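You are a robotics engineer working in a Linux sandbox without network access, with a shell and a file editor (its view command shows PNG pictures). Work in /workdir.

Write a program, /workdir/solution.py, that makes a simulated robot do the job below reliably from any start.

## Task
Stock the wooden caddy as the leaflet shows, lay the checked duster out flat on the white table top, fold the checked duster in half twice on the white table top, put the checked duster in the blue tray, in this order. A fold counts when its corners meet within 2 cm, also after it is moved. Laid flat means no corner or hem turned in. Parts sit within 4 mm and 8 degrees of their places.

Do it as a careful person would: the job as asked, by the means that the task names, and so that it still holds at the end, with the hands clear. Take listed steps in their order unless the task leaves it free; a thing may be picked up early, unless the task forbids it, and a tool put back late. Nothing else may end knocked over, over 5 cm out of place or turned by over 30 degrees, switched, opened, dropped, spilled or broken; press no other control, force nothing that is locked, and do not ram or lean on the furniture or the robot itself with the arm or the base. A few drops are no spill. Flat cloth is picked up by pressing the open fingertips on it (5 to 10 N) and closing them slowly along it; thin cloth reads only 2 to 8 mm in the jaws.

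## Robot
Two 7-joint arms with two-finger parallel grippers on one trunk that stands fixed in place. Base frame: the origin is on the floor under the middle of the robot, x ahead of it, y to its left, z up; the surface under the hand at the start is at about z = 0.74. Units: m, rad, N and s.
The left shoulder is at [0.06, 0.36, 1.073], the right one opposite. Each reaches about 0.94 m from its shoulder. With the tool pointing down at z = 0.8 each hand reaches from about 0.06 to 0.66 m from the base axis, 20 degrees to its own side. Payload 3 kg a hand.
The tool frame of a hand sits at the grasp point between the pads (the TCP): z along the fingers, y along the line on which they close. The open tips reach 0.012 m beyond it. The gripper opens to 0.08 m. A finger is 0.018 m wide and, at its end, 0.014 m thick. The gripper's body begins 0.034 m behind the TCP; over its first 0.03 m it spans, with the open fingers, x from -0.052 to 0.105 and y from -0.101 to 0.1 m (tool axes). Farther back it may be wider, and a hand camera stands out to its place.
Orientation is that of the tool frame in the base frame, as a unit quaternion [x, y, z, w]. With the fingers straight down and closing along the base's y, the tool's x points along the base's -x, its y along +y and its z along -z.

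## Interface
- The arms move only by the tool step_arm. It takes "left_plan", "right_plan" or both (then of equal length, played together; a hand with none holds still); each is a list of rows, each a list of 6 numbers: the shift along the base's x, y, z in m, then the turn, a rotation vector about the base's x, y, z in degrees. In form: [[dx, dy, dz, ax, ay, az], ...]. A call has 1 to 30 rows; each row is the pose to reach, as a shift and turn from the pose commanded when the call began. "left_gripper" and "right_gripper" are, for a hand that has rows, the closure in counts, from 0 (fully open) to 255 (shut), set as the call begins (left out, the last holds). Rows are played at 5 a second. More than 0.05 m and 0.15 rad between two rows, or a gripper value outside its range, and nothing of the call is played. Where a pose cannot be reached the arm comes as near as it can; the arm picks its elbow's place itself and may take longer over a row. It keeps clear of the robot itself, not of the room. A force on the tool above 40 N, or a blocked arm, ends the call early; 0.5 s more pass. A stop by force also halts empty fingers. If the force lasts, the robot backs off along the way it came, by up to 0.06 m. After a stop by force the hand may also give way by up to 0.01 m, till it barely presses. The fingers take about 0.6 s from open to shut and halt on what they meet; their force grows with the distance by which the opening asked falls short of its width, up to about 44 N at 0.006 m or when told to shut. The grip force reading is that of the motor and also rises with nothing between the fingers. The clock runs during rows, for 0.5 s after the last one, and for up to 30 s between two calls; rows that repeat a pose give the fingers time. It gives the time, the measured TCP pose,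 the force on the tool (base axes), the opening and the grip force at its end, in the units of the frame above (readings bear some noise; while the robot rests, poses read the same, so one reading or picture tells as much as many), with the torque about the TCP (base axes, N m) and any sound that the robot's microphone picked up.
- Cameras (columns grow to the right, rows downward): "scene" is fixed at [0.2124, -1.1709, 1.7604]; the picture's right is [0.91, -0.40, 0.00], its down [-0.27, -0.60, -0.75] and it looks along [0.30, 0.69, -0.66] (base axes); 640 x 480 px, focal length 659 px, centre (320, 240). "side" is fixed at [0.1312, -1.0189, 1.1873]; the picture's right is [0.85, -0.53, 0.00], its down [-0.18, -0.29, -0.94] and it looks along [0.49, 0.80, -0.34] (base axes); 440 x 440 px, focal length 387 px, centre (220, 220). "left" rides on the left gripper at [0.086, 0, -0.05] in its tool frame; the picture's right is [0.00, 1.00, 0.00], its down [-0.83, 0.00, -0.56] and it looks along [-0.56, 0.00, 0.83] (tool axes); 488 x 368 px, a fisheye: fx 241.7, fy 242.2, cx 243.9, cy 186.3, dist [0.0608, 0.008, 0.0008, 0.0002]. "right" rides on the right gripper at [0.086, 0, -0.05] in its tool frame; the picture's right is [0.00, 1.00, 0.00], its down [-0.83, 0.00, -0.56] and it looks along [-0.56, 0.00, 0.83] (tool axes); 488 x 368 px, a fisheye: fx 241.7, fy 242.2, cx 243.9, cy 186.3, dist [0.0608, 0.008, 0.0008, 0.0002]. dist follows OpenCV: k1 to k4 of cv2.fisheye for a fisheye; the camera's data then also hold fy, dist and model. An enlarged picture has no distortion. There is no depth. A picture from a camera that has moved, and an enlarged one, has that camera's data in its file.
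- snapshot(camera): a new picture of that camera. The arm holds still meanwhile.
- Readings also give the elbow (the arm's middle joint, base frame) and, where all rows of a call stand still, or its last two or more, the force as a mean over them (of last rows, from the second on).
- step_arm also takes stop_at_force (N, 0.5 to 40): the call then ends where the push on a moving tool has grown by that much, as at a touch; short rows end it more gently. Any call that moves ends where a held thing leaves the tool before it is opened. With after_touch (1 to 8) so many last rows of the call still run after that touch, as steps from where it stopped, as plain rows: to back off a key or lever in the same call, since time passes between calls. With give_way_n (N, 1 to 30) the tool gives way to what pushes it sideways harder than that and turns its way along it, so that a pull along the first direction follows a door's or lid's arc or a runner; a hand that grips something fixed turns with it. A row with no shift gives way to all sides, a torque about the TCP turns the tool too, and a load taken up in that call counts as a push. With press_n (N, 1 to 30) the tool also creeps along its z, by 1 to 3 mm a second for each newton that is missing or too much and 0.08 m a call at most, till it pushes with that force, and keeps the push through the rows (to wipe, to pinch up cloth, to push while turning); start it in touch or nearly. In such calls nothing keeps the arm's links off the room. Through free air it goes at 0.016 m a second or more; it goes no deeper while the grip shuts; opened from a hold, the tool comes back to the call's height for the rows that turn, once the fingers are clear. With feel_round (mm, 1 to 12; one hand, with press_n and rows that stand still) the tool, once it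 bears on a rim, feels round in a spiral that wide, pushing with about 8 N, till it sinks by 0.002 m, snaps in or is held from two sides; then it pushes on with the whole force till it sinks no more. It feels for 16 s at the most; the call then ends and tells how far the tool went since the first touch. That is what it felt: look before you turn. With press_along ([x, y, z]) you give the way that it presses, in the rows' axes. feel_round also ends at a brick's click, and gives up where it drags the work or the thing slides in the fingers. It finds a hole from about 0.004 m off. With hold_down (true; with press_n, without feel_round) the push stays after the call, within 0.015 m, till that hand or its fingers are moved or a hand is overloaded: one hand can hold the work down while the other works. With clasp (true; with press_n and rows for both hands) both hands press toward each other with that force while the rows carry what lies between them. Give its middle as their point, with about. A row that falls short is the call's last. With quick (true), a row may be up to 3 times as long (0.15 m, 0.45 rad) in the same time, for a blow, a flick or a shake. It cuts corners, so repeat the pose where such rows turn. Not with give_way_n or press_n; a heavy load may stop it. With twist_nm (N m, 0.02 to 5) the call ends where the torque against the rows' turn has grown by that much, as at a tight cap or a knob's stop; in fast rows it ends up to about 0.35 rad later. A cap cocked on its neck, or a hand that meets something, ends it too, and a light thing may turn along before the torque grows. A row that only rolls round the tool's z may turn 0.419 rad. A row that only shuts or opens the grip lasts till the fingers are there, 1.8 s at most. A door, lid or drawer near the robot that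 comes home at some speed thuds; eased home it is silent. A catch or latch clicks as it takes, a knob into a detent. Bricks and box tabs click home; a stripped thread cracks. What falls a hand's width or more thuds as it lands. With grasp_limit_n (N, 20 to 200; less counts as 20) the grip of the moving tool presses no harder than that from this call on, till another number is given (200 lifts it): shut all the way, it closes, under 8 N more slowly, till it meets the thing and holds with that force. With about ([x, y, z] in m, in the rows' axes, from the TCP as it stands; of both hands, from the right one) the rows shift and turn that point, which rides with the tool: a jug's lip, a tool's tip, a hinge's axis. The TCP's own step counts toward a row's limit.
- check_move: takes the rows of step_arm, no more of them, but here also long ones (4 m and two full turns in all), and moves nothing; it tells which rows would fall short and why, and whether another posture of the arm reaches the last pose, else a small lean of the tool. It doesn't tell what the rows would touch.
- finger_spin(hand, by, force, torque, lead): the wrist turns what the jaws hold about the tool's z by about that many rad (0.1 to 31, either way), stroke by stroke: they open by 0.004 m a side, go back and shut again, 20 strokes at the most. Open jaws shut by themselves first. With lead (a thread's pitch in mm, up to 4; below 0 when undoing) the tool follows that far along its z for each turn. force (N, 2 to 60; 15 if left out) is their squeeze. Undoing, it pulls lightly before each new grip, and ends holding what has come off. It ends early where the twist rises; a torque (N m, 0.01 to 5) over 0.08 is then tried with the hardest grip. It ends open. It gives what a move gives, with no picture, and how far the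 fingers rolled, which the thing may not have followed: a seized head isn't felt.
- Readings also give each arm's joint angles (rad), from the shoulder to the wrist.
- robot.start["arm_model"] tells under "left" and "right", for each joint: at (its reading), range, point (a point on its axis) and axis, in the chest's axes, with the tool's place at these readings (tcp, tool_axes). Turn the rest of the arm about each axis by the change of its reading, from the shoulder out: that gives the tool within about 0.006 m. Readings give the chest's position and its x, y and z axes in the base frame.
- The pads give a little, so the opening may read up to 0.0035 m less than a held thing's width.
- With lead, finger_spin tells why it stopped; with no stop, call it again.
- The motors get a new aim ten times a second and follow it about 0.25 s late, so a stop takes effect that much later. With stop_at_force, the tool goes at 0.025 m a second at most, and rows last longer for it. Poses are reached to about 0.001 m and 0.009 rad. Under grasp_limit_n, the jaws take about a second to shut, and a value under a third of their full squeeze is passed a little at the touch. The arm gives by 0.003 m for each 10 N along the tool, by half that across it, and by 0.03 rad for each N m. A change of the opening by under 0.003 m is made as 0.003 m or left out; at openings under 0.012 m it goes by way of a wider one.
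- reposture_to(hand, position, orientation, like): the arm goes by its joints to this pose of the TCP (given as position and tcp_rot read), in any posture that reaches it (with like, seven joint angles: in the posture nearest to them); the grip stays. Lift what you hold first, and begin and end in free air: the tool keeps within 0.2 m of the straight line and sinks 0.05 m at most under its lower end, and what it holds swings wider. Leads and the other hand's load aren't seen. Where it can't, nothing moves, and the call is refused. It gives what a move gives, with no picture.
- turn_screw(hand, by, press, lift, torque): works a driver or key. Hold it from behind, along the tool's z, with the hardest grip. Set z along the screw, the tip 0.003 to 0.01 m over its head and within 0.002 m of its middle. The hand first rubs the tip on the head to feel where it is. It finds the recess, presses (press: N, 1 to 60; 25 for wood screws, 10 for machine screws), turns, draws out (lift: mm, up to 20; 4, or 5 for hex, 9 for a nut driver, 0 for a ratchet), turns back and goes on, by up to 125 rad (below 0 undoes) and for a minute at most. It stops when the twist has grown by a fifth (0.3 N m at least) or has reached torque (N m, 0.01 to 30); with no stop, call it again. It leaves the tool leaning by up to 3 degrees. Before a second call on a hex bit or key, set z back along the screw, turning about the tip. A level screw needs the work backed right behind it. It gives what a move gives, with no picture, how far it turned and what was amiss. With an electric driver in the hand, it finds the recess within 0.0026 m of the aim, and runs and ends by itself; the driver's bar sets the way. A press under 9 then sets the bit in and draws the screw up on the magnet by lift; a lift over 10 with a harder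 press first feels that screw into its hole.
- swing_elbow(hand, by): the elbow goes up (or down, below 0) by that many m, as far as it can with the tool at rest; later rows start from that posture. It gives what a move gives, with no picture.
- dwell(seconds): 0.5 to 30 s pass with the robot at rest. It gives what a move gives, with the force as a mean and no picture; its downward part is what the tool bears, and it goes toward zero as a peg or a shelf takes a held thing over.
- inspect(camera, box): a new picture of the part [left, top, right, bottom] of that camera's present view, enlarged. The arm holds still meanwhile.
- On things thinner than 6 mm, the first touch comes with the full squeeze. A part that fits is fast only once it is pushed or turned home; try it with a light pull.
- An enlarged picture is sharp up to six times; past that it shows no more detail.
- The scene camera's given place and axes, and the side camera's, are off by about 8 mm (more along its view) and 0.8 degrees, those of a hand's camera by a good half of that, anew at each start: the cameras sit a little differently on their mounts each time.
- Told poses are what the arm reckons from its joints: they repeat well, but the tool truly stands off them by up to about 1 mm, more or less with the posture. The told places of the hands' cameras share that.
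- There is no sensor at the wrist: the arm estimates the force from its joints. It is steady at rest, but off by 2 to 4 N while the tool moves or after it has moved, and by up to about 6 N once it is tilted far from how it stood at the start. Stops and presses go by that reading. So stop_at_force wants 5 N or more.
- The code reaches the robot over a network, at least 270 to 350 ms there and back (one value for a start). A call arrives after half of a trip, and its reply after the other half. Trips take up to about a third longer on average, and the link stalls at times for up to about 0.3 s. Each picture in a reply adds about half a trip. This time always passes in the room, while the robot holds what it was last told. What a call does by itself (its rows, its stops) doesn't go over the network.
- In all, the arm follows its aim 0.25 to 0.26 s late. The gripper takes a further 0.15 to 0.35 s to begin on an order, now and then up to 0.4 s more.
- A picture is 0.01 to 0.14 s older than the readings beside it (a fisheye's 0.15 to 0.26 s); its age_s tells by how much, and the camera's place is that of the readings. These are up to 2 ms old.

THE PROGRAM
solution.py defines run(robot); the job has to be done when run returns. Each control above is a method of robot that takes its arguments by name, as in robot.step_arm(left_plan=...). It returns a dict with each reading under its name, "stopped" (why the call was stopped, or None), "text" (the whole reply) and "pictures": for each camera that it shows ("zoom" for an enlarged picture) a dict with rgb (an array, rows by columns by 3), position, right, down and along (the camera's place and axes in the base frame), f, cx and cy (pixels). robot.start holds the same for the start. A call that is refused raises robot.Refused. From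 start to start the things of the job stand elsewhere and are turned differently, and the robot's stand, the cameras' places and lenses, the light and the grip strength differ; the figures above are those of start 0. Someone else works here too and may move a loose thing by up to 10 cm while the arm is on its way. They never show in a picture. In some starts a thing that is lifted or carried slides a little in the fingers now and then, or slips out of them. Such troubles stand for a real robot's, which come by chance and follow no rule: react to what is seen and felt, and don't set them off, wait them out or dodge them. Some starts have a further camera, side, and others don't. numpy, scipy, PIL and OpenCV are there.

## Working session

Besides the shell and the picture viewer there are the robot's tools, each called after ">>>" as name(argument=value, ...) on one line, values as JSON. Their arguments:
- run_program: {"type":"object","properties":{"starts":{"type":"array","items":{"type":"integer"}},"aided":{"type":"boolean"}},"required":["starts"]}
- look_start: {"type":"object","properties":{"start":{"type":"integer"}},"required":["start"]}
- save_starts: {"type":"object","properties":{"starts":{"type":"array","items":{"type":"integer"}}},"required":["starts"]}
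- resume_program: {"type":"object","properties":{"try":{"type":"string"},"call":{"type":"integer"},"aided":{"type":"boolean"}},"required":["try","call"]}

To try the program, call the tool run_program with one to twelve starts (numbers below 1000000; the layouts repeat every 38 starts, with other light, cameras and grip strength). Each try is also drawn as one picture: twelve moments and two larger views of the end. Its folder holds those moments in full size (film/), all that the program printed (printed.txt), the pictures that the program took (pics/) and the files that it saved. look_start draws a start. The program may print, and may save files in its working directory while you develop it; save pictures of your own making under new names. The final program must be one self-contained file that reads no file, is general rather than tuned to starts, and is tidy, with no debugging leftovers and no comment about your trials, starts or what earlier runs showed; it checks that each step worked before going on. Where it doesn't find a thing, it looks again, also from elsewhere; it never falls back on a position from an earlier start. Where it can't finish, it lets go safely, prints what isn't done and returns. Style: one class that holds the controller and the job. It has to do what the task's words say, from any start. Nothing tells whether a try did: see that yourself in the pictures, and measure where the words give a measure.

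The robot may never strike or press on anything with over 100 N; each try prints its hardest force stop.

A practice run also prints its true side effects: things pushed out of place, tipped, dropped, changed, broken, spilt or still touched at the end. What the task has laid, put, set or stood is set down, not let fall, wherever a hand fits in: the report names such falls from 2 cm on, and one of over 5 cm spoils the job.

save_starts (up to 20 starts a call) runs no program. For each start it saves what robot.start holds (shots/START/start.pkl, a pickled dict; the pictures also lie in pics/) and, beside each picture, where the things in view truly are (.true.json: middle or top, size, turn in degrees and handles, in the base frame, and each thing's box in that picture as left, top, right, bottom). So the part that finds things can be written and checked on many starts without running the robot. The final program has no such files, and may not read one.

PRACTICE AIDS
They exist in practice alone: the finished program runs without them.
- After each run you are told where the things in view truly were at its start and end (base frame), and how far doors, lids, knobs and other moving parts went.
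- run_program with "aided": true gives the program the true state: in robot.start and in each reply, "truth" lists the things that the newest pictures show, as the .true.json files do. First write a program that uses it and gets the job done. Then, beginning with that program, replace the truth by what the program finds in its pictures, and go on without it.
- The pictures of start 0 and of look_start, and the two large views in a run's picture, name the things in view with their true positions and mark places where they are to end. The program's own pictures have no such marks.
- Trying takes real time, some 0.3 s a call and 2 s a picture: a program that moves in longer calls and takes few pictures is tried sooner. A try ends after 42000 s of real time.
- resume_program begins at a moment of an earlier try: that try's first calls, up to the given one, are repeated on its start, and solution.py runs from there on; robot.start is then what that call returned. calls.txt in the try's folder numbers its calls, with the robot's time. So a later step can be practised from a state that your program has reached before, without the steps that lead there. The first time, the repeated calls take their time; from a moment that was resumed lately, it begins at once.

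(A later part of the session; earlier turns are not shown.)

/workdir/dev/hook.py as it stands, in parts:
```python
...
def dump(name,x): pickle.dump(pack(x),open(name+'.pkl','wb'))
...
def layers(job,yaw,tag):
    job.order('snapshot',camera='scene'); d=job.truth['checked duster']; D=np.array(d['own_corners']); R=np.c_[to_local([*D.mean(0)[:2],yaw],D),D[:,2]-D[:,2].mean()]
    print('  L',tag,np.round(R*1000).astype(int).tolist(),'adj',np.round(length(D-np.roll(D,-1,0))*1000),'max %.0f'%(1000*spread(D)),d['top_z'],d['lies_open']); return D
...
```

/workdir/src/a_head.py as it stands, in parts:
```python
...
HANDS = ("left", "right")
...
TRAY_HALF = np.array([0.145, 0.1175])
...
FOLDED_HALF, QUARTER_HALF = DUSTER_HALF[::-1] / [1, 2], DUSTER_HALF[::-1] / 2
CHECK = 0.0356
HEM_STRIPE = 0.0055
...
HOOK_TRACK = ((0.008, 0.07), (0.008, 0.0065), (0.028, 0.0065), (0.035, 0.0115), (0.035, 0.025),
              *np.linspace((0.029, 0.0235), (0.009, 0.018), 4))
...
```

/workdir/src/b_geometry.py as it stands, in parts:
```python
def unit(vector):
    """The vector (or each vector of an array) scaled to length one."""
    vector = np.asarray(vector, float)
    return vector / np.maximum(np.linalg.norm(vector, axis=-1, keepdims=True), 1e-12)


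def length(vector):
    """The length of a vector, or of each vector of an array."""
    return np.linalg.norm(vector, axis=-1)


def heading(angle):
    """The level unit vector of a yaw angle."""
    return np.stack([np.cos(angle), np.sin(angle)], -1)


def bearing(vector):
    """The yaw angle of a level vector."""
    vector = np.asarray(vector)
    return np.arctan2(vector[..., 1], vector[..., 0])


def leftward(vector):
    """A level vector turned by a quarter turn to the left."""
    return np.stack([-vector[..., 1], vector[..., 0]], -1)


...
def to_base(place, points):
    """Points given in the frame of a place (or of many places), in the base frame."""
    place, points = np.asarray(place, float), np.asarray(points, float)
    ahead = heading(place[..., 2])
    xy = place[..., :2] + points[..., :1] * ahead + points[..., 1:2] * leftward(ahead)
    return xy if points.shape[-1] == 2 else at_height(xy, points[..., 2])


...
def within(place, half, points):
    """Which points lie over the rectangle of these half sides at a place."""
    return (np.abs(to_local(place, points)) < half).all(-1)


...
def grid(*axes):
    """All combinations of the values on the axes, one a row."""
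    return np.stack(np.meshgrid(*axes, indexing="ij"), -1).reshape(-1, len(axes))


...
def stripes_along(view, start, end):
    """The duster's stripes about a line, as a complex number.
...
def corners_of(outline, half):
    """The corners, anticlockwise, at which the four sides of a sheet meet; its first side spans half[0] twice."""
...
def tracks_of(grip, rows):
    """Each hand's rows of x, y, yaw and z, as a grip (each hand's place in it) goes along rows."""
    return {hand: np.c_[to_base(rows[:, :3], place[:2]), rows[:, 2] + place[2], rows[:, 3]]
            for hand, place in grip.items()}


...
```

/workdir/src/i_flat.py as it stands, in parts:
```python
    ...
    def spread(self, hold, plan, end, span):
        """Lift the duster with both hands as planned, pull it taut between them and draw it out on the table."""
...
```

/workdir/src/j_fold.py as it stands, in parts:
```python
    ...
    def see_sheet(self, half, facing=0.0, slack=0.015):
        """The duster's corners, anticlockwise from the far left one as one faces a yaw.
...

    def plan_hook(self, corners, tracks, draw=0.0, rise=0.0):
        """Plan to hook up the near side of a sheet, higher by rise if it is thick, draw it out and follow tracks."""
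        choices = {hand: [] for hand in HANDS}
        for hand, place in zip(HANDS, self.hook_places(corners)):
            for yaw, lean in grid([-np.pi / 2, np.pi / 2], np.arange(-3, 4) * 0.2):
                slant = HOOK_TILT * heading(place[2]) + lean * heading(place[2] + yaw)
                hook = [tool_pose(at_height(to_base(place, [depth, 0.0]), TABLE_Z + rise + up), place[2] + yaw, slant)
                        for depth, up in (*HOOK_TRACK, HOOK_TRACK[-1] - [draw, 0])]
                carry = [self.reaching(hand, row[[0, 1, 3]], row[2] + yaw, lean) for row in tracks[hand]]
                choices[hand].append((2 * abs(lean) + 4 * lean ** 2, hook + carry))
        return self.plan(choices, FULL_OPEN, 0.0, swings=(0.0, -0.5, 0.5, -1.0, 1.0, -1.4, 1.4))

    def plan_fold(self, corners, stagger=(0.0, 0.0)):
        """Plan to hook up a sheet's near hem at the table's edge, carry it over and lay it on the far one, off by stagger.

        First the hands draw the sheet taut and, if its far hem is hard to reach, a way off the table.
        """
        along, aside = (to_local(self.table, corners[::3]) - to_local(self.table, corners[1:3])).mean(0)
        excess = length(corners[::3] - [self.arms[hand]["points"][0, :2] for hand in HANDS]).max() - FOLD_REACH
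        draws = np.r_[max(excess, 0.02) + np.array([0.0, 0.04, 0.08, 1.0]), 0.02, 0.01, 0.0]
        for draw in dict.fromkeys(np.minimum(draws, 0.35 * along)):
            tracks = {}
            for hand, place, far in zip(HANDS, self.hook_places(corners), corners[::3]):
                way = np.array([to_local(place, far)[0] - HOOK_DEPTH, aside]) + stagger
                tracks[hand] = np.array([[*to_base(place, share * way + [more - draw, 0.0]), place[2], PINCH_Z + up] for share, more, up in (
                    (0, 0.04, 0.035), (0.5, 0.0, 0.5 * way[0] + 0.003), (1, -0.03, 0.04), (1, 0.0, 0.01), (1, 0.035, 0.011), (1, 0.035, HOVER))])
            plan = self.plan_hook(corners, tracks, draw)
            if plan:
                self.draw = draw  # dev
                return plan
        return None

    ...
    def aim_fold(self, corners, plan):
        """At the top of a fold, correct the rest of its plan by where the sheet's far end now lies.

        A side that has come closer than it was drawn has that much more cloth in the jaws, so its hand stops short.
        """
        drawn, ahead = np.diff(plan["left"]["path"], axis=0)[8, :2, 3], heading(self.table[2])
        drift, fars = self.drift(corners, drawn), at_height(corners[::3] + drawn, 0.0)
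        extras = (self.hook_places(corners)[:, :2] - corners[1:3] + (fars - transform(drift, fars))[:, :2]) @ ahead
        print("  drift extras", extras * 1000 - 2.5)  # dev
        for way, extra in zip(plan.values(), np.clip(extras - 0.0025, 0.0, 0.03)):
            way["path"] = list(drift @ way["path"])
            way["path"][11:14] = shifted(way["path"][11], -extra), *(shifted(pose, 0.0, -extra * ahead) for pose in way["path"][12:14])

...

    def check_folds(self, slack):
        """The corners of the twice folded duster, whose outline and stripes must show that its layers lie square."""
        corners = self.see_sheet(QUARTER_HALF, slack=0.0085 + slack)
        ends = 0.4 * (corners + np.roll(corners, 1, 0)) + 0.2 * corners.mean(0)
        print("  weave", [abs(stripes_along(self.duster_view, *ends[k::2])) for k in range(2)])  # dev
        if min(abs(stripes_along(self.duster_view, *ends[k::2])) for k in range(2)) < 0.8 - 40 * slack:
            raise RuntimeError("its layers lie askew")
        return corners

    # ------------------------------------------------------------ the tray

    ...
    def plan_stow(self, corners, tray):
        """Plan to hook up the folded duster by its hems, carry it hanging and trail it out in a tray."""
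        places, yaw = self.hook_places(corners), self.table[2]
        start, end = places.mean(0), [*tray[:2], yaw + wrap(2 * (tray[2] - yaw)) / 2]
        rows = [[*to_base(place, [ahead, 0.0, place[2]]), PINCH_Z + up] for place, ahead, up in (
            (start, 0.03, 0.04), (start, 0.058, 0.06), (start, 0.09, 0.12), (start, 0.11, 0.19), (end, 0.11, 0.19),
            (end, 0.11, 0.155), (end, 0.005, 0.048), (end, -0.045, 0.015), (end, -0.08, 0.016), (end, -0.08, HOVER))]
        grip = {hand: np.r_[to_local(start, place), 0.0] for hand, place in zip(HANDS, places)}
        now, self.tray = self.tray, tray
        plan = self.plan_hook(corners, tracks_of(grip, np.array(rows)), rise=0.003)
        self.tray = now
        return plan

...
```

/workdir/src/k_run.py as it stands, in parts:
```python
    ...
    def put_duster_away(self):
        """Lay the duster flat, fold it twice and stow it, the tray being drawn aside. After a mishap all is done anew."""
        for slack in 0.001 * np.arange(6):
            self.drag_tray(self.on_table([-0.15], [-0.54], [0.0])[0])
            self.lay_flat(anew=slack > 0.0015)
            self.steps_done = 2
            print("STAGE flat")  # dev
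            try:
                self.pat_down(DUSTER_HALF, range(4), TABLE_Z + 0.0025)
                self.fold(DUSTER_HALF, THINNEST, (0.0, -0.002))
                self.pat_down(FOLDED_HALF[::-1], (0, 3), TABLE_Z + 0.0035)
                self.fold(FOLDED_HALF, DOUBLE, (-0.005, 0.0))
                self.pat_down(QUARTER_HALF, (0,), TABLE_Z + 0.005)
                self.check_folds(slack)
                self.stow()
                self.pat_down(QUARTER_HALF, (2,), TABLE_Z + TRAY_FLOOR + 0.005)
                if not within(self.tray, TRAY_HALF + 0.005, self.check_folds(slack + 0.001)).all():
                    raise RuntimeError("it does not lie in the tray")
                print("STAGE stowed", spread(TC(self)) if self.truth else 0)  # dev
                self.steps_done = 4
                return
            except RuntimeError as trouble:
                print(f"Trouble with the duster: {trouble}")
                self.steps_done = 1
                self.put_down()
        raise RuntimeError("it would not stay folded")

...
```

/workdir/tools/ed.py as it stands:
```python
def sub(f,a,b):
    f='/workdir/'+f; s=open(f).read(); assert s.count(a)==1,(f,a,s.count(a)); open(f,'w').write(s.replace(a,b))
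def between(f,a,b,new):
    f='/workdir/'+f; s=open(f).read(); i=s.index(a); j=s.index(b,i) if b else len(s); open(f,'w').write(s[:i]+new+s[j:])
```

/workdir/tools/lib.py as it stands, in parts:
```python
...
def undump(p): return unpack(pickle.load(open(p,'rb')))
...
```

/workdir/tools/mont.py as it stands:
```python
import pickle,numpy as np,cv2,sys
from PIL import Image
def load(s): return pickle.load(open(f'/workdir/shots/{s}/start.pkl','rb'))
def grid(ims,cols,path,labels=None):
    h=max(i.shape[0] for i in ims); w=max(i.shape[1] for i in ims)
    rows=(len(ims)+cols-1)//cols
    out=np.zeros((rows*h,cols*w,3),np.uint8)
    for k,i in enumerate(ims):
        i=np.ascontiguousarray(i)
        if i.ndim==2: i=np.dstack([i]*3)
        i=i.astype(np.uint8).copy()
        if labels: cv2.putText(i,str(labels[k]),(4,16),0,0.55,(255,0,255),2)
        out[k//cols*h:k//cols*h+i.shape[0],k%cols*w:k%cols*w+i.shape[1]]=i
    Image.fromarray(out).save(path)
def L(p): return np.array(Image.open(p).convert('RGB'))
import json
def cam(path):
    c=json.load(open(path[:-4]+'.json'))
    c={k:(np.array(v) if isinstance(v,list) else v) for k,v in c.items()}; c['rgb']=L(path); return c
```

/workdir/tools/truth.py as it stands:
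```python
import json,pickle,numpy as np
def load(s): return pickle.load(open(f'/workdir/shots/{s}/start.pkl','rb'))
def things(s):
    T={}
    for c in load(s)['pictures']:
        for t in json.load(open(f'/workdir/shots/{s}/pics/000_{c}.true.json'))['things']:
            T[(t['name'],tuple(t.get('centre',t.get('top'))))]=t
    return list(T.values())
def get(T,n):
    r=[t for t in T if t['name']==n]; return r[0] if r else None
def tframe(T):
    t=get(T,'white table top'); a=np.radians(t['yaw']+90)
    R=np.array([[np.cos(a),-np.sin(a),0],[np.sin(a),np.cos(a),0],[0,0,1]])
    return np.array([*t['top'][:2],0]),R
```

View /workdir/view/a.png

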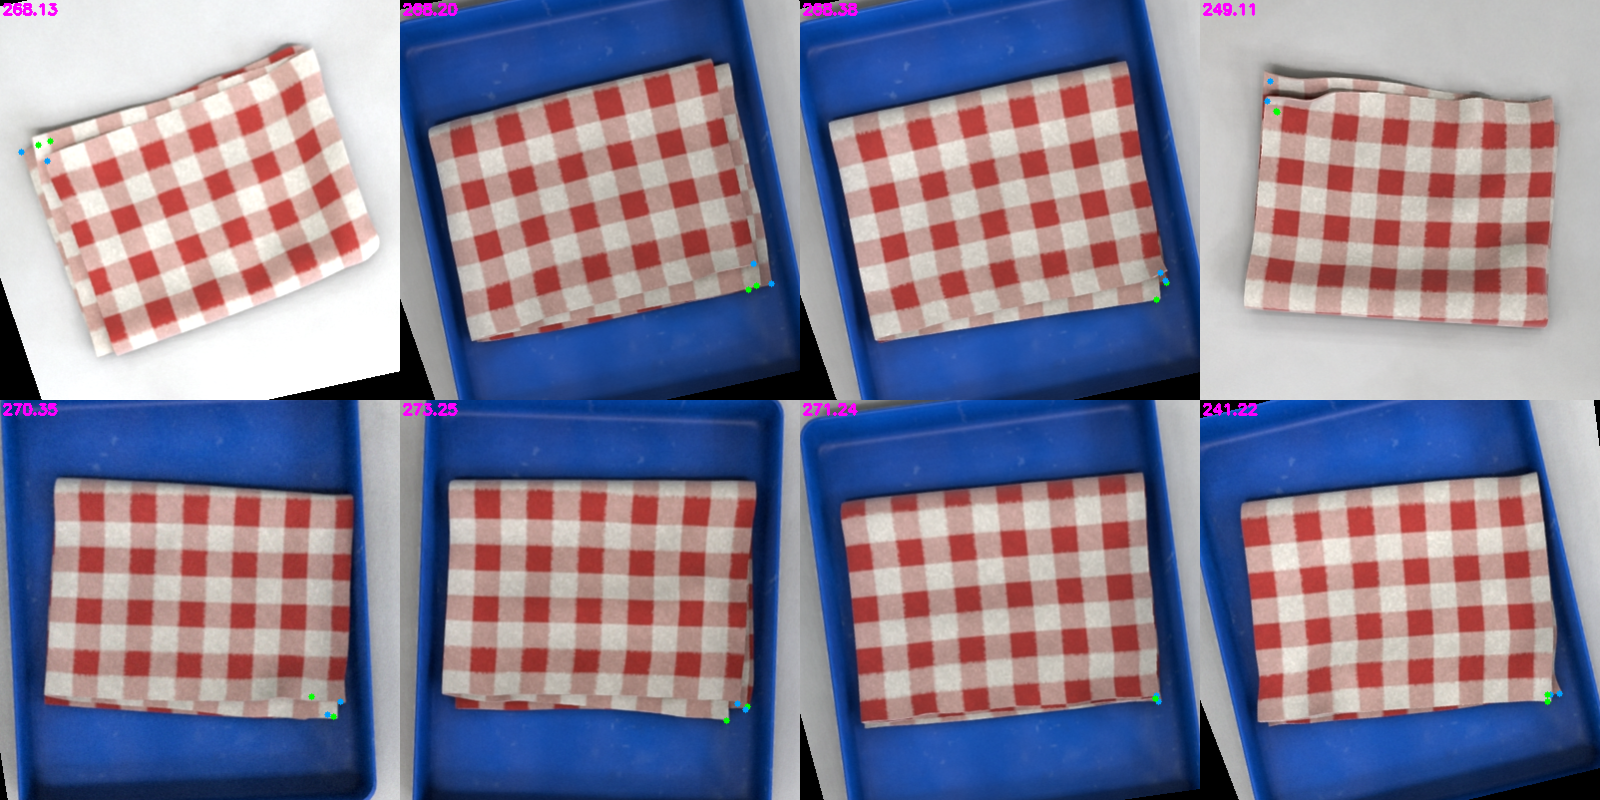

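```bash
cd /workdir && cat > tools/tc.py <<'EOF'
exec(open('/workdir/tools/lib.py').read())
import re,ast
P=lambda l:np.array(ast.literal_eval(re.search(r'\[\[.*?\]\]',l).group()))
def load(f,n):
    d=pickle.load(open(f[:-7]+'dust%02d.pkl'%n,'rb')); return np.array(d['truth']['own_corners']),d['state']['table'][2]
OUT=[]
for f in sorted(glob.glob('runs/*/log.txt')):
    if int(f[5:8])<int(sys.argv[1]): continue
    n=0; near={}; k=None
    for l in open(f):
        if l.startswith('  DUSTER'): n=int(l.split()[1])
        if l.startswith('  P start'):
            m=P(l)[:,0].max(); k='1' if m>360 else '2' if m>250 else 's'
            D,y=load(f,n); x=D[:,:2]@heading(y); near[k]=x<x.mean()
            if k=='2' and '1' in near: order=np.argsort([[[0,3],[1,2]][int(a)][int(b)] for a,b in zip(near['1'],near['2'])])
        if l.startswith('  weave') and '1' in near and '2' in near:
            d=undump(f[:-7]+'dust%02d.pkl'%n); D,y=load(f,n)
            c=corners_of(d['outline'],QUARTER_HALF); c=np.roll(c,2*((c[0]-c[1])@heading(y+np.pi*(k=='s'))<0),0)
            OUT.append((f[5:17]+' %d %s'%(n,k),d['views'][-1],d['outline'],c,D[order]))
pickle.dump(OUT,open('/tmp/tc.pkl','wb'))
EOF
python3 tools/tc.py 101; cat > tools/tc2.py <<'EOF'
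exec(open('/workdir/tools/lib.py').read())
np.set_printoptions(precision=0)
for name,v,O,c,D in pickle.load(open('/tmp/tc.pkl','rb')):
    if spread(D)>0.1: continue
    s=''
    for a,b,L in ((1,3,0.157),(3,1,0.207)):
        inw,al=unit(c[a]-c[0]),unit(c[b]-c[0]); p=c[0]+0.036*inw
        ends=[p+0.012*al,p+0.0476*al][::1 if leftward(al)@inw>0 else -1]
        z=stripes_along(v,*ends); red=0.036+np.angle(z)/(2*np.pi)*CHECK-HEM_STRIPE
        o=length(c[a]-c[0]); t=(o-red-L+CHECK/4)%(CHECK/2)-CHECK/4
        u=-(D[:,:2]-c[0])@inw*1000
        s+=' | o %3.0f t %3.0f d %3.0f (%.2f) true d %3.0f e %3.0f %s'%((o-L)*1000,t*1000,(o-L-t)*1000,abs(z),u.max()-u[3],u[3]-u[0 if a==1 else 2],u)
    print(name[9:],'<%2.0f>'%(spread(D)*1000),s)
EOF
python3 tools/tc2.py
```

```text
190 17 2 <15>  | o   6 t  -0 d   6 (0.97) true d   7 e   2 [-9. -0. -2. -7.] | o   6 t   6 d  -0 (0.91) true d   2 e  -2 [-14.  -6.  -2.  -3.]
195 19 2 <17>  | o   8 t   1 d   7 (0.93) true d   5 e   2 [-8. -4. -1. -6.] | o   4 t  -5 d   8 (0.81) true d  13 e -11 [ -2.  -4.  -3. -15.]
195 23 s <14>  | o   5 t   1 d   4 (0.95) true d   4 e   3 [-7. -0.  0. -4.] | o   1 t  -3 d   5 (0.83) true d   9 e  -9 [-0. -1.  0. -8.]
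199 23 2 <30>  | o   7 t   4 d   3 (0.80) true d  21 e -21 [ -2. -13.  -3. -23.] | o   7 t  -6 d  13 (0.81) true d   0 e   3 [-21.  -6.  -4.  -1.]
201 19 2 < 8>  | o   5 t   1 d   4 (0.95) true d   1 e   6 [-8. -3. -1. -3.] | o   2 t   1 d   1 (0.88) true d   7 e  -2 [-6. -2. -7. -9.]
201 23 s < 8>  | o   6 t   2 d   4 (0.96) true d   2 e   6 [-7. -2.  0. -2.] | o   4 t   2 d   2 (0.82) true d   6 e  -1 [-5. -1. -6. -7.]
226 39 2 <17>  | o   7 t  -4 d  11 (0.80) true d  14 e  -6 [ -9.  -7.  -2. -16.] | o   6 t   7 d  -1 (0.93) true d   0 e   7 [-6. -8. -9. -2.]
226 44 s <18>  | o  11 t  -3 d  13 (0.72) true d  14 e  -4 [-12.  -2.  -2. -16.] | o   5 t   7 d  -2 (0.92) true d   0 e   8 [ -7. -11. -11.  -2.]
232 14 2 <17>  | o   5 t  -2 d   8 (0.97) true d   9 e  -4 [-5.  0. -3. -9.] | o   2 t   4 d  -2 (0.96) true d   0 e   2 [ -1. -13.  -3.  -1.]
232 21 s <17>  | o   7 t  -1 d   8 (0.96) true d  10 e   1 [-10.   1.  -5.  -9.] | o   2 t   5 d  -4 (0.95) true d   0 e   1 [ -2. -14.  -3.  -2.]
235 14 2 <18>  | o   3 t  -4 d   8 (0.88) true d   9 e   5 [-14. -11.   0.  -9.] | o   5 t  -4 d   8 (0.80) true d  13 e  -1 [ -2.  -1. -13. -13.]
240 11 2 < 9>  | o   5 t  -2 d   7 (0.94) true d   4 e  -0 [-5. -3. -1. -5.] | o   4 t   5 d  -1 (0.94) true d   0 e   2 [-4. -2. -4. -2.]
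240 15 s <12>  | o   1 t  -3 d   4 (0.97) true d   4 e  -3 [-0.  1. -1. -3.] | o   3 t   4 d  -1 (0.95) true d   0 e   3 [-5. -7. -4. -2.]
242 12 2 <12>  | o   5 t  -6 d  11 (0.80) true d   6 e   1 [-11. -10.  -3.  -9.] | o  -1 t  -3 d   2 (0.79) true d   8 e  -8 [-2. -3. -0. -9.]
243 14 2 <12>  | o   7 t  -0 d   8 (0.93) true d   8 e  -2 [ -8.  -7.  -2. -10.] | o   1 t   3 d  -2 (0.95) true d   1 e  -0 [-4. -3. -4. -4.]
243 20 s < 9>  | o   4 t  -2 d   6 (0.97) true d   7 e  -0 [-6. -2.  1. -6.] | o   2 t   5 d  -3 (0.96) true d   0 e   2 [-4. -1. -3. -1.]
245 14 2 <17>  | o   5 t  -2 d   7 (0.92) true d   6 e  10 [-19. -20.  -3.  -9.] | o   0 t  -1 d   2 (0.87) true d   7 e  -5 [-1.  0. -2. -7.]
245 20 s <14>  | o   9 t   2 d   7 (0.89) true d   8 e   6 [-12. -12.   2.  -6.] | o  -1 t   1 d  -2 (0.99) true d   3 e  -1 [-0. -1. -2. -4.]
249 11 2 <30>  | o  11 t   3 d   8 (0.83) true d  21 e  -6 [-21. -29.  -7. -28.] | o  -1 t  -2 d   2 (0.82) true d   7 e  -6 [ -5. -13.  -5. -11.]
249 46 2 <29>  | o   4 t  -9 d  12 (0.77) true d  16 e -10 [ -6. -18.   0. -16.] | o   4 t   5 d  -1 (0.93) true d   0 e   1 [ -8. -25.  -3.  -2.]
249 53 s <31>  | o   8 t  -3 d  12 (0.80) true d  18 e  -5 [-12. -16.   1. -17.] | o   8 t  -7 d  15 (0.91) true d   0 e   5 [-10. -29.  -7.  -2.]
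250 10 2 <12>  | o   1 t  -3 d   4 (0.95) true d   3 e   6 [-8. -5.  1. -2.] | o   1 t  -2 d   3 (0.79) true d   9 e  -7 [ 1. -1. -1. -8.]
250 15 s < 9>  | o   5 t   1 d   4 (0.95) true d   2 e   5 [-6. -1.  1. -2.] | o   1 t  -2 d   2 (0.79) true d   6 e  -6 [-3. -5. -2. -8.]
255 16 2 <14>  | o   5 t  -8 d  13 (0.73) true d  13 e -10 [ -4.  -5.  -2. -14.] | o   1 t   3 d  -1 (0.87) true d   1 e  -1 [-9. -3. -2. -3.]
255 21 s <16>  | o   1 t   7 d  -6 (0.82) true d  14 e -11 [ -2.   1.   1. -13.] | o   2 t   6 d  -3 (0.90) true d   0 e   2 [-9. -4. -2. -0.]
191 14 2 < 7>  | o   4 t  -3 d   7 (0.94) true d   7 e  -4 [-3. -0. -3. -7.] | o   1 t   0 d   0 (0.93) true d   2 e  -2 [-4. -2. -2. -4.]
191 18 s <10>  | o   4 t  -4 d   8 (0.88) true d  10 e  -5 [-4.  1. -0. -9.] | o   0 t   2 d  -2 (0.95) true d   0 e   1 [-2. -3. -1.  0.]
241 16 2 < 9>  | o   3 t  -3 d   6 (0.96) true d   6 e  -5 [-0. -2.  1. -5.] | o   1 t   2 d  -1 (0.93) true d   4 e   2 [ 0. -9. -6. -4.]
241 22 s <10>  | o   1 t   1 d   1 (0.95) true d   0 e   5 [-3. -3. -3.  2.] | o   4 t   3 d   1 (0.92) true d   9 e  -2 [-0. -8. -6. -9.]
266 32 2 <11>  | o   6 t  -3 d   9 (0.97) true d   9 e  -6 [ -4.  -1.  -7. -10.] | o   2 t   3 d  -1 (0.97) true d   1 e  -1 [-3. -9. -2. -3.]
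268 13 2 <24>  | o   8 t  -7 d  15 (0.65) true d  12 e -12 [ -6.  -7.  -6. -19.] | o   9 t  -3 d  12 (0.84) true d  15 e  -2 [-22.  -0. -13. -15.]
268 20 s <22>  | o   5 t  -9 d  14 (0.70) true d  17 e -17 [  1.   0.  -1. -16.] | o   7 t  -1 d   8 (0.85) true d  10 e   1 [-18.  -1. -12. -11.]
269 18 2 <11>  | o   4 t  -5 d   8 (0.94) true d   8 e  -6 [-2.  0. -2. -8.] | o   2 t   4 d  -2 (1.02) true d   1 e  -1 [-5. -5. -2. -3.]
269 22 s <12>  | o   5 t  -4 d   9 (0.97) true d   9 e  -2 [-6.  0. -2. -8.] | o   2 t   6 d  -3 (0.95) true d   0 e  -0 [-2. -5. -0. -1.]
270 31 2 <18>  | o   4 t   8 d  -4 (0.72) true d  14 e -14 [ -1.  -1.  -1. -15.] | o   2 t   5 d  -2 (0.92) true d   0 e   4 [-5. -5. -8. -4.]
270 35 s <27>  | o  -1 t   6 d  -7 (0.87) true d  10 e   3 [-16.  -3.  -2. -13.] | o   2 t   4 d  -2 (0.91) true d   0 e   4 [-23. -11.  -7.  -3.]
271 19 2 < 9>  | o   4 t  -2 d   6 (0.96) true d   6 e  -3 [-4. -1. -4. -7.] | o   3 t   3 d  -0 (0.95) true d   3 e   0 [-3. -0. -4. -4.]
271 24 s < 6>  | o   1 t  -3 d   4 (0.98) true d   4 e  -2 [ 0.  2. -1. -2.] | o   2 t   4 d  -2 (0.97) true d   1 e   1 [-3. -2. -3. -2.]
272 15 2 <13>  | o   5 t  -8 d  13 (0.98) true d  11 e  -8 [ -3.  -1. -10. -11.] | o   7 t  -1 d   8 (0.88) true d  11 e -11 [ -7. -10.  -1. -12.]
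272 21 s <15>  | o   4 t  -9 d  13 (0.97) true d  12 e  -6 [ -4.   2.  -8. -10.] | o   5 t   3 d   3 (0.86) true d   8 e  -8 [ -8. -12.  -1.  -9.]
273 20 2 <18>  | o   6 t  -2 d   8 (0.92) true d   7 e  -0 [-8. -4. -1. -8.] | o   8 t   2 d   6 (0.83) true d  12 e   4 [ -2.  -4. -18. -14.]
273 25 s <19>  | o   9 t  -2 d  11 (0.77) true d  12 e  -2 [ -8.  -6.   2. -10.] | o   8 t   3 d   5 (0.91) true d   7 e   8 [ -2.  -4. -17. -10.]
268 11 2 <29>  | o   2 t   3 d  -2 (0.64) true d  19 e -19 [ -1.  -1.  -4. -19.] | o   8 t   6 d   2 (0.75) true d   1 e   1 [-23.  -2.  -3.  -3.]
268 32 2 <17>  | o   8 t  -3 d  11 (0.82) true d  15 e  -8 [-11. -11.  -3. -19.] | o  -0 t   0 d  -1 (0.89) true d   2 e   5 [-1. -2. -8. -3.]
268 38 s <20>  | o  10 t  -1 d  11 (0.81) true d  18 e  -8 [-10. -12.   0. -18.] | o   1 t   2 d  -1 (0.91) true d   3 e   6 [-1. -1. -9. -4.]
268 11 2 <55>  | o   7 t  -7 d  15 (0.77) true d   9 e  -3 [-10.  -4. -18. -13.] | o  -4 t  -5 d   0 (0.93) true d   6 e  22 [  0. -51. -27.  -5.]
```

```bash
cd /workdir && cat > tools/tc2.py <<'EOF'
exec(open('/workdir/tools/lib.py').read())
np.set_printoptions(precision=0)
def shortfall(view,corner,end,inward,guess):
    along=unit(end-corner); way=int(np.sign(leftward(along)@inward))
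    reaches=np.arange(0.028,length(end-corner)-0.025,0.012)
    stripes=[stripes_along(view,*(corner+CHECK*inward+np.outer(reach+way*CHECK*np.array([-0.5,0.5]),along))) for reach in reaches]
    depths=np.unwrap(np.angle(stripes))*CHECK/(2*np.pi)-HEM_STRIPE
    depths-=np.round((depths[-3:].mean()-guess)/(CHECK/2))*CHECK/2
    return np.polyfit(reaches[:3],depths[:3],1)[1],depths
for name,v,O,c,D in pickle.load(open('/tmp/tc.pkl','rb')):
    if spread(D)>0.1: continue
    s=''; g=[]
    for a,b,L in ((1,3,0.157),(3,1,0.207)):
        inw=unit(c[a]-c[0]); u=-(D[:,:2]-c[0])@inw*1000
        d,ds=shortfall(v,c[0],c[b],inw,0.005); g.append(d)
        s+=' | d %3.0f true %3.0f (%3.0f) far %3.0f o %3.0f'%(d*1000,u.max()-u[3],-u[3],ds[-3:].mean()*1000,(length(c[2]-c[b])-L)*1000)
    print(name[9:],'<%2.0f> %2.0f'%(spread(D)*1000,length(np.array(g))*1000),s)
EOF
python3 tools/tc2.py
```

```text
190 17 2 <15>  6  | d   6 true   7 (  7) far   5 o   2 | d   0 true   2 (  3) far  -1 o   4
195 19 2 <17> 13  | d   6 true   5 (  6) far   6 o   0 | d  12 true  13 ( 15) far   1 o   5
195 23 s <14>  6  | d   3 true   4 (  4) far   3 o   1 | d   5 true   9 (  8) far   2 o   7
199 23 2 <30> 24  | d  23 true  21 ( 23) far   8 o   6 | d  -9 true   0 (  1) far   4 o   6
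201 19 2 < 8>  5  | d   3 true   1 (  3) far   5 o   1 | d   3 true   7 (  9) far  -0 o   7
201 23 s < 8>  6  | d   3 true   2 (  2) far   4 o  -1 | d   5 true   6 (  7) far  -1 o   6
226 39 2 <17> 12  | d  12 true  14 ( 16) far   6 o  -0 | d  -2 true   0 (  2) far  -1 o   3
226 44 s <18> 16  | d  16 true  14 ( 16) far   4 o  -2 | d  -2 true   0 (  2) far  -1 o   4
232 14 2 <17>  9  | d   8 true   9 (  9) far   6 o   5 | d  -3 true   0 (  1) far  -1 o   6
232 21 s <17> 10  | d   8 true  10 (  9) far   3 o   5 | d  -5 true   0 (  2) far  -1 o   8
235 14 2 <18> 13  | d   7 true   9 (  9) far   5 o  -1 | d  11 true  13 ( 13) far   3 o   7
240 11 2 < 9>  7  | d   7 true   4 (  5) far   5 o   1 | d  -2 true   0 (  2) far  -1 o   5
240 15 s <12>  4  | d   4 true   4 (  3) far   3 o   1 | d  -2 true   0 (  2) far  -1 o   5
242 12 2 <12> 10  | d   9 true   6 (  9) far   7 o   2 | d   5 true   8 (  9) far  -1 o   7
243 14 2 <12>  8  | d   8 true   8 ( 10) far   6 o   1 | d  -2 true   1 (  4) far  -1 o   5
243 20 s < 9>  7  | d   6 true   7 (  6) far   3 o   2 | d  -3 true   0 (  1) far  -1 o   6
245 14 2 <17>  8  | d   6 true   6 (  9) far   8 o   1 | d   4 true   7 (  7) far   0 o  10
245 20 s <14>  7  | d   7 true   8 (  6) far   3 o   0 | d  -2 true   3 (  4) far   1 o  11
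249 11 2 <30>  7  | d   6 true  21 ( 28) far   7 o   4 | d   4 true   7 ( 11) far   1 o   7
249 46 2 <29> 14  | d  14 true  16 ( 16) far   6 o   3 | d  -1 true   0 (  2) far  -0 o   9
249 53 s <31> 14  | d  14 true  18 ( 17) far   3 o   3 | d  -3 true   0 (  2) far  -1 o   5
250 10 2 <12>  8  | d   3 true   3 (  2) far   6 o   3 | d   7 true   9 (  8) far  -1 o   7
250 15 s < 9>  6  | d   3 true   2 (  2) far   3 o   4 | d   5 true   6 (  8) far  -1 o   7
255 16 2 <14> 15  | d  15 true  13 ( 14) far   7 o   4 | d  -2 true   1 (  3) far  -1 o   4
255 21 s <16> 14  | d  13 true  14 ( 13) far   3 o   0 | d  -4 true   0 (  0) far  -1 o   4
191 14 2 < 7>  7  | d   7 true   7 (  7) far   9 o   1 | d   1 true   2 (  4) far  -1 o   6
191 18 s <10>  9  | d   8 true  10 (  9) far   5 o  -1 | d  -2 true   0 ( -0) far  -1 o   5
241 16 2 < 9>  6  | d   6 true   6 (  5) far   6 o   1 | d  -0 true   4 (  4) far  -1 o   7
241 22 s <10>  4  | d  -2 true   0 ( -2) far   4 o  -0 | d   4 true   9 (  9) far  -2 o   3
266 32 2 <11>  9  | d   9 true   9 ( 10) far   7 o   4 | d  -1 true   1 (  3) far  -1 o   6
268 13 2 <24> 18  | d  13 true  12 ( 19) far  13 o   3 | d  12 true  15 ( 15) far  13 o   6
268 20 s <22> 17  | d  15 true  17 ( 16) far   9 o  -5 | d   8 true  10 ( 11) far   9 o   8
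269 18 2 <11>  9  | d   8 true   8 (  8) far   7 o   0 | d  -3 true   1 (  3) far  -1 o   5
269 22 s <12> 10  | d   9 true   9 (  8) far   4 o  -0 | d  -5 true   0 (  1) far  -1 o   5
270 31 2 <18> 14  | d  14 true  14 ( 15) far  11 o   2 | d  -2 true   0 (  4) far  -1 o   6
270 35 s <27> 11  | d  11 true  10 ( 13) far   8 o   1 | d  -2 true   0 (  3) far  -1 o   2
271 19 2 < 9>  5  | d   5 true   6 (  7) far   8 o   1 | d   0 true   3 (  4) far  -1 o   5
271 24 s < 6>  4  | d   3 true   4 (  2) far   5 o   1 | d  -1 true   1 (  2) far  -1 o   6
272 15 2 <13> 18  | d  12 true  11 ( 11) far  11 o   7 | d  14 true  11 ( 12) far  -1 o   4
272 21 s <15> 15  | d  12 true  12 ( 10) far   5 o   5 | d   8 true   8 (  9) far  -1 o   5
273 20 2 <18> 15  | d -11 true   7 (  8) far  -2 o   3 | d   9 true  12 ( 14) far   0 o   7
273 25 s <19> 11  | d  10 true  12 ( 10) far  11 o  -3 | d   5 true   7 ( 10) far   2 o   8
268 11 2 <29> 17  | d  17 true  19 ( 19) far   7 o   2 | d   1 true   1 (  3) far   9 o   5
268 32 2 <17> 11  | d  11 true  15 ( 19) far   8 o   2 | d  -1 true   2 (  3) far   0 o   7
268 38 s <20> 12  | d  12 true  18 ( 18) far   5 o  -1 | d  -1 true   3 (  4) far  -1 o   6
268 11 2 <55>  6  | d  -6 true   9 ( 13) far   4 o   4 | d  -1 true   6 (  5) far   1 o   9
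```

```bash
cd /workdir && cat > tools/tc2.py <<'EOF'
exec(open('/workdir/tools/lib.py').read())
np.set_printoptions(precision=2)
R=[]
for name,v,O,c,D in pickle.load(open('/tmp/tc.pkl','rb')):
    f=[]
    for a,b in ((1,3),(3,1)):
        inw,al=unit(c[a]-c[0]),unit(c[b]-c[0])
        for depth,s,e in ((0.036,0.012,0.048),(0.036,0.012,0.083),(0.03,0.012,0.048),(0.03,0.012,0.083)):
            f.append(abs(stripes_along(v,c[0]+depth*inw+s*al,c[0]+depth*inw+e*al)))
    R.append((spread(D)*1000,name[9:],np.array(f)))
for r in sorted(R,key=lambda r:r[0]): print('%3.0f %s'%r[:2],r[2])
EOF
python3 tools/tc2.py
```

```text
  6 271 24 s [0.98 0.97 0.89 0.87 0.97 0.97 0.87 0.86]
  7 191 14 2 [0.93 0.93 0.98 0.97 0.94 0.96 0.95 0.96]
  8 201 19 2 [0.95 0.96 0.96 0.97 0.88 0.91 0.88 0.92]
  8 201 23 s [0.96 0.95 0.86 0.85 0.83 0.87 0.61 0.64]
  9 243 20 s [0.97 0.96 0.37 0.37 0.96 0.95 0.68 0.69]
  9 271 19 2 [0.95 0.95 0.97 0.98 0.95 0.95 0.9  0.92]
  9 250 15 s [0.94 0.95 0.63 0.6  0.78 0.8  0.56 0.57]
  9 241 16 2 [0.96 0.96 0.81 0.8  0.93 0.94 0.93 0.94]
  9 240 11 2 [0.94 0.95 0.8  0.8  0.94 0.95 0.88 0.89]
 10 241 22 s [0.95 0.93 0.68 0.61 0.92 0.91 0.78 0.8 ]
 10 191 18 s [0.89 0.88 0.89 0.91 0.95 0.96 0.89 0.87]
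 11 266 32 2 [0.97 0.98 1.02 1.01 0.97 0.97 0.99 0.98]
 11 269 18 2 [0.95 0.93 0.97 0.96 1.02 0.99 1.02 1.  ]
 12 250 10 2 [0.95 0.94 0.86 0.84 0.79 0.77 0.75 0.77]
 12 240 15 s [0.97 0.96 0.56 0.53 0.94 0.94 0.68 0.68]
 12 242 12 2 [0.8  0.79 0.58 0.55 0.79 0.79 0.83 0.78]
 12 243 14 2 [0.93 0.93 0.66 0.68 0.95 0.94 0.89 0.89]
 12 269 22 s [0.97 0.96 0.96 0.96 0.96 0.94 0.92 0.9 ]
 13 272 15 2 [0.98 0.95 0.97 0.93 0.88 0.83 0.91 0.85]
 14 245 20 s [0.89 0.9  0.92 0.91 0.99 0.98 0.71 0.7 ]
 14 255 16 2 [0.73 0.74 0.57 0.53 0.87 0.9  0.87 0.91]
 14 195 23 s [0.95 0.95 0.57 0.52 0.83 0.84 0.41 0.48]
 15 190 17 2 [0.97 0.97 0.81 0.8  0.9  0.91 0.9  0.89]
 15 272 21 s [0.97 0.95 0.99 0.96 0.86 0.87 0.89 0.82]
 16 255 21 s [0.82 0.81 0.36 0.26 0.89 0.89 0.85 0.84]
 17 232 21 s [0.97 0.96 0.14 0.13 0.95 0.92 0.89 0.88]
 17 195 19 2 [0.93 0.92 0.75 0.72 0.81 0.8  0.64 0.64]
 17 232 14 2 [0.98 0.97 0.76 0.76 0.95 0.95 0.94 0.95]
 17 245 14 2 [0.92 0.94 0.99 0.99 0.87 0.88 0.9  0.9 ]
 17 268 32 2 [0.82 0.81 0.58 0.57 0.88 0.9  0.81 0.83]
 17 226 39 2 [0.8  0.83 0.55 0.56 0.93 0.93 0.84 0.85]
 18 235 14 2 [0.88 0.92 0.91 0.95 0.8  0.81 0.6  0.64]
 18 270 31 2 [0.72 0.77 0.58 0.58 0.92 0.93 0.85 0.87]
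 18 273 20 2 [0.92 0.87 0.67 0.61 0.82 0.82 0.83 0.84]
 18 226 44 s [0.73 0.75 0.43 0.28 0.92 0.93 0.67 0.68]
 19 273 25 s [0.78 0.8  0.1  0.13 0.91 0.93 0.83 0.83]
 20 268 38 s [0.81 0.83 0.2  0.12 0.91 0.93 0.69 0.7 ]
 22 268 20 s [0.7  0.72 0.43 0.42 0.85 0.88 0.95 0.96]
 24 268 13 2 [0.65 0.64 0.54 0.55 0.84 0.87 0.88 0.89]
 27 270 35 s [0.86 0.87 0.12 0.07 0.91 0.93 0.63 0.62]
 29 268 11 2 [0.64 0.66 0.6  0.58 0.75 0.77 0.78 0.81]
 29 249 46 2 [0.77 0.77 0.57 0.55 0.93 0.93 0.94 0.95]
 30 199 23 2 [0.8  0.7  0.76 0.68 0.8  0.81 0.84 0.85]
 30 249 11 2 [0.83 0.82 0.59 0.61 0.82 0.87 0.84 0.88]
 31 249 53 s [0.8  0.81 0.38 0.3  0.91 0.91 0.87 0.87]
 55 268 11 2 [0.77 0.77 0.69 0.72 0.93 0.87 0.93 0.87]
186 235 18 s [0.92 0.93 0.9  0.91 0.87 0.87 0.27 0.44]
208 266 37 s [0.99 0.97 1.01 0.98 0.97 0.96 0.88 0.87]
```

```bash
cd /workdir && cat > tools/tc1.py <<'EOF'
exec(open('/workdir/tools/lib.py').read())
import re,ast
np.set_printoptions(precision=0)
P=lambda l:np.array(ast.literal_eval(re.search(r'\[\[.*?\]\]',l).group()))
R=[]
for f in sorted(glob.glob('runs/*/log.txt')):
    if int(f[5:8])<int(sys.argv[1]): continue
    k=None
    for l in open(f):
        if l.startswith('  P start'): k='1' if P(l)[:,0].max()>360 else None
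        if l.startswith('  P over') and k: k='o'
        if l.startswith('  DUSTER') and k=='o':
            k=None; n=int(l.split()[1]); d=undump(f[:-7]+'dust%02d.pkl'%n); D=np.array(d['truth']['own_corners']); y=d['state']['table'][2]
            c=corners_of(d['outline'],FOLDED_HALF[::-1]); c=np.roll(c,2*((c[0]-c[1])@heading(y)<0),0); v=d['views'][-1]
            for i,a,b in ((0,1,3),(3,2,0)):
                inw,al=unit(c[a]-c[i]),unit(c[b]-c[i]); p=D[np.argsort(length(D[:,:2]-c[i]))[:2]]; p=p[np.argsort(p[:,2])]
                R.append((length(p[1]-p[0])*1000,f[14:17]+' %d'%n,abs(stripes_along(v,c[i]+0.036*inw+0.012*al,c[i]+0.036*inw+0.048*al)),(length(c[a]-c[i])-0.207)*1000,(length(c[b]-c[i])-0.314)*1000,np.r_[(p[1]-p[0])[:2]@-inw,(p[1]-p[0])[:2]@al,p[1,2]-p[0,2]]*1000))
for r in sorted(R,key=lambda r:r[0]): print('%3.0f %s %.2f o %2.0f w %2.0f'%r[:5],r[5])
EOF
python3 tools/tc1.py 101
```

```text
  2 242 9 0.96 o  0 w  5 [0. 0. 2.]
  2 268 27 0.97 o  1 w  4 [-0. -1.  2.]
  2 255 13 0.89 o  2 w  1 [ 1. -1.  2.]
  3 240 9 0.98 o  2 w  0 [ 2. -2.  1.]
  3 250 7 0.94 o  1 w  6 [-1. -2.  2.]
  3 235 10 0.91 o  0 w  7 [ 0. -3.  1.]
  3 199 18 0.91 o  4 w  3 [-3. -1.  0.]
  3 272 12 0.95 o  3 w  5 [-3. -2.  1.]
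  4 269 15 0.92 o  2 w  6 [-0. -3.  2.]
  5 232 12 0.86 o  0 w  6 [-1.  4.  2.]
  5 266 26 0.89 o  1 w  6 [-4. -2.  1.]
  5 199 18 0.97 o -0 w  3 [-4.  2.  3.]
  5 226 37 0.87 o  1 w  3 [-4. -3.  2.]
  5 241 13 0.91 o  1 w  2 [-3.  4.  1.]
  6 270 28 0.94 o  2 w  2 [-1.  3.  5.]
  6 201 16 0.90 o  2 w 10 [ 4. -4.  1.]
  6 190 15 0.95 o  3 w  7 [3. 5. 2.]
  6 273 15 0.93 o  1 w  3 [-3.  5.  2.]
  6 273 15 0.91 o  1 w  3 [-3. -4.  4.]
  6 268 27 0.92 o  1 w  4 [-6. -0.  2.]
  7 195 14 0.84 o  1 w  7 [-6. -2.  1.]
  7 243 11 0.84 o -2 w -0 [4. 4. 4.]
  7 255 13 0.94 o  1 w  1 [7. 3. 1.]
  7 245 12 0.97 o  3 w  7 [-2. -1.  7.]
  8 268 6 0.96 o  4 w  1 [-6. -4.  0.]
  8 240 9 0.95 o  3 w  0 [1. 5. 6.]
  8 191 12 0.98 o  3 w  8 [-6. -5.  1.]
  8 249 8 0.92 o  2 w  6 [-7. -4.  0.]
  8 226 37 0.87 o  2 w  3 [-6.  3.  5.]
  8 241 13 0.92 o  1 w  2 [-7.  3.  2.]
  9 271 17 0.93 o  5 w  6 [ 3. -1.  8.]
  9 235 10 0.95 o  1 w  7 [5. 7. 2.]
  9 274 10 0.95 o -2 w  4 [8. 4. 1.]
  9 271 17 0.99 o  1 w  6 [2. 8. 3.]
  9 243 11 0.94 o  4 w -0 [4. 6. 6.]
 11 266 26 0.98 o  5 w  6 [7. 7. 4.]
 11 250 7 0.85 o  6 w  6 [9. 6. 2.]
 11 201 16 0.98 o  4 w 10 [6. 9. 2.]
 11 245 12 0.98 o  9 w  7 [ 4.  2. 10.]
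 11 268 10 0.96 o  1 w  3 [-10.  -5.   0.]
 12 269 15 0.91 o  1 w  6 [ 3. 11.  1.]
 12 249 8 0.87 o  3 w  6 [-5. 11.  1.]
 12 242 9 0.94 o  4 w  5 [10.  7.  2.]
 12 232 12 0.94 o -3 w  6 [-11.  -6.   2.]
 13 190 15 0.98 o  4 w  7 [ 8. -9.  5.]
 14 191 12 0.94 o  4 w  8 [ 0. -2. 14.]
 14 268 10 0.97 o -1 w  3 [-14.   1.   0.]
 14 272 12 0.99 o  4 w  5 [-12.  -8.   2.]
 14 268 6 0.97 o -6 w  1 [-14.  -1.   0.]
 14 249 43 0.79 o  6 w  5 [ 6.  7. 11.]
 16 274 10 0.94 o -1 w  4 [ 8. 12.  6.]
 16 195 14 0.87 o  6 w  7 [13.  9.  5.]
 17 270 28 0.98 o  1 w  2 [-3. -1. 17.]
 18 249 43 0.88 o  3 w  5 [-13.  11.   2.]
 27 268 6 0.11 o  3 w  8 [-13.   5.  23.]
 50 268 6 0.63 o -2 w  8 [-17.  40.  24.]
```

```bash
cd /workdir && cp -r src src_115 && python3 - <<'EOF'
exec(open('tools/ed.py').read())
between('src/a_head.py','HOOK_TRACK = ','\n\n# A round part','HOOK_TRACK = ((0.008, 0.07), (0.008, 0.0065), (0.028, 0.0065), (0.035, 0.0115), (0.035, 0.025))\n# Where it ends as it shuts on the very hem, or on enough of the cloth to catch all its layers.\nSHALLOW_BITE, DEEP_BITE = (0.004, 0.0215), (0.009, 0.018)')
EOF
cat tools/ed.py; grep -n -A4 HOOK_TRACK src/a_head.py
```

```text
def sub(f,a,b):
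    f='/workdir/'+f; s=open(f).read(); assert s.count(a)==1,(f,a,s.count(a)); open(f,'w').write(s.replace(a,b))
def between(f,a,b,new):
    f='/workdir/'+f; s=open(f).read(); i=s.index(a); j=s.index(b,i) if b else len(s); open(f,'w').write(s[:i]+new+s[j:])
71:HOOK_TRACK = ((0.008, 0.07), (0.008, 0.0065), (0.028, 0.0065), (0.035, 0.0115), (0.035, 0.025))
72-# Where it ends as it shuts on the very hem, or on enough of the cloth to catch all its layers.
73-SHALLOW_BITE, DEEP_BITE = (0.004, 0.0215), (0.009, 0.018)
74-
75-# A round part: its radius, the radius of its bore, its height, its outer rims as (radius, height),
```

```bash
cd /workdir && python3 - <<'EOF'
exec(open('tools/ed.py').read())
f='src/j_fold.py'
sub(f,'''    def plan_hook(self, corners, tracks, draw=0.0, rise=0.0):
        """Plan to hook up the near side of a sheet, higher by rise if it is thick, draw it out and follow tracks."""
        choices = {hand: [] for hand in HANDS}
''','''    def plan_hook(self, corners, tracks, bite, draw=0.0, rise=0.0):
        """Plan to hook up the near side of a sheet, higher by rise if it is thick, draw it out and follow tracks."""
        choices, shutting = {hand: [] for hand in HANDS}, np.linspace(HOOK_TRACK[-1], bite, 5)[1:]
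''')
sub(f,"(*HOOK_TRACK, HOOK_TRACK[-1] - [draw, 0])","(*HOOK_TRACK, *shutting, shutting[-1] - [draw, 0])")
sub(f,"self.plan_hook(corners, tracks, draw)","self.plan_hook(corners, tracks, SHALLOW_BITE, draw)")
sub(f,"tracks_of(grip, np.array(rows)), rise=0.003)","tracks_of(grip, np.array(rows)), DEEP_BITE, rise=0.003)")
sub(f,"extras * 1000 - 2.5","extras * 1000 - 7.5"); sub(f,"extras - 0.0025","extras - 0.0075")
between(f,'    def check_folds','    # ------------------------------------------------------------ the tray','''    def check_folds(self, facing, slack):
        """The corners of the twice folded duster, whose four own corners lie at the far left as one faces a yaw.

        Where those meet, its outline is no larger than a quarter and the stripes run on unbroken right up to that.
        """
        corners = self.see_sheet(QUARTER_HALF, facing, 0.0085 + slack)
        place = [*corners[0], bearing(corners[3] - corners[0])]
        weave = abs(stripes_along(self.duster_view, *to_base(place, grid([0.012, 0.012 + CHECK], [-0.036]))))
        print("  weave", weave, weave)  # dev
        if weave < 0.84 - 30 * slack:
            raise RuntimeError("its corners do not meet")
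        return corners

''')
f='src/k_run.py'
sub(f,"(0.0, -0.002))","(0.0, -0.004))"); sub(f,"(-0.005, 0.0))","(-0.002, 0.0))")
sub(f,"self.check_folds(slack)","self.check_folds(self.table[2], slack)")
sub(f,"""                if not within(self.tray, TRAY_HALF + 0.005, self.check_folds(slack + 0.001)).all():""","""                corners = self.check_folds(self.table[2] + np.pi, slack + 0.001)
                if not within(self.tray, TRAY_HALF + 0.005, corners).all():""")
EOF
cat dev/i2.py; tools/build.sh dev/hook.py dev/states.py dev/i2.py
```

```text
def run(robot):
    job=resume(robot); job.draw=0
    def stop(): raise KeyboardInterrupt
    job.put_down=job.stow=stop
    try:
        job.put_duster_away()
    except BaseException: traceback.print_exc(file=sys.stdout)
```

>>> resume_program(try="112_start268", call=329, aided=true)

```text
start 268: the program ran to its end; ended at 1200 s after 224 calls; force stops 0; side effects: none; picture: runs/116_start268/film.png
truly, at the start (base frame, m): wooden caddy middle [0.654, 0.505, 0.78], turned -78.0 degrees; white sleeving spool middle [0.438, 0.516, 0.762], turned -82.0 degrees; red sleeving spool middle [0.506, 0.689, 0.762], turned -5.0 degrees; yellow sleeving spool middle [0.484, 0.337, 0.762], turned 147.0 degrees; green sleeving spool middle [0.64, 0.674, 0.762], turned -92.0 degrees; blue terminal pot middle [0.64, 0.25, 0.764], turned -131.0 degrees; red terminal pot middle [0.447, 0.443, 0.764], turned -82.0 degrees; yellow terminal pot middle [0.745, 0.616, 0.764], turned -55.0 degrees; amber tape roll middle [0.373, 0.582, 0.749], turned -9.0 degrees; amber tape roll middle [0.5, 0.611, 0.749], turned 97.0 degrees; amber tape roll middle [0.526, 0.471, 0.749], turned 26.0 degrees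; checked duster middle [0.682, 0.139, 0.765], its own corners [[0.567, 0.217, 0.741], [0.648, 0.151, 0.741], [0.817, 0.047, 0.743], [0.631, 0.052, 0.741]], 21% lying open; white table top top [0.785, 0.116, 0.74], turned -78.0 degrees; tray top [0.754, -0.284, 0.744], turned -69.0 degrees
truly, at the end (base frame, m): wooden caddy middle [0.656, 0.504, 0.78], turned -81.0 degrees; white sleeving spool middle [0.676, 0.601, 0.78], turned -85.0 degrees; red sleeving spool middle [0.685, 0.54, 0.78], turned -137.0 degrees; yellow sleeving spool middle [0.695, 0.479, 0.78], turned 175.0 degrees; green sleeving spool middle [0.706, 0.419, 0.78], turned -114.0 degrees; blue terminal pot middle [0.614, 0.59, 0.77], turned -101.0 degrees; red terminal pot middle [0.622, 0.536, 0.77], turned -164.0 degrees; yellow terminal pot middle [0.632, 0.481, 0.77], turned 3.0 degrees; amber tape roll middle [0.639, 0.411, 0.805], turned -152.0 degrees; amber tape roll middle [0.639, 0.413, 0.786], turned 77.0 degrees; amber tape roll middle [0.638, 0.412, 0.767], turned 16.0 degrees; checked duster middle [0.645, 0.014, 0.745], its own corners [[0.69, 0.126, 0.754], [0.689, 0.135, 0.741], [0.692, 0.13, 0.742], [0.702, 0.11, 0.749]], 26% lying open; white table top top [0.785, 0.116, 0.74], turned -78.0 degrees; tray top [0.747, -0.441, 0.744], turned -78.0 degrees
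```

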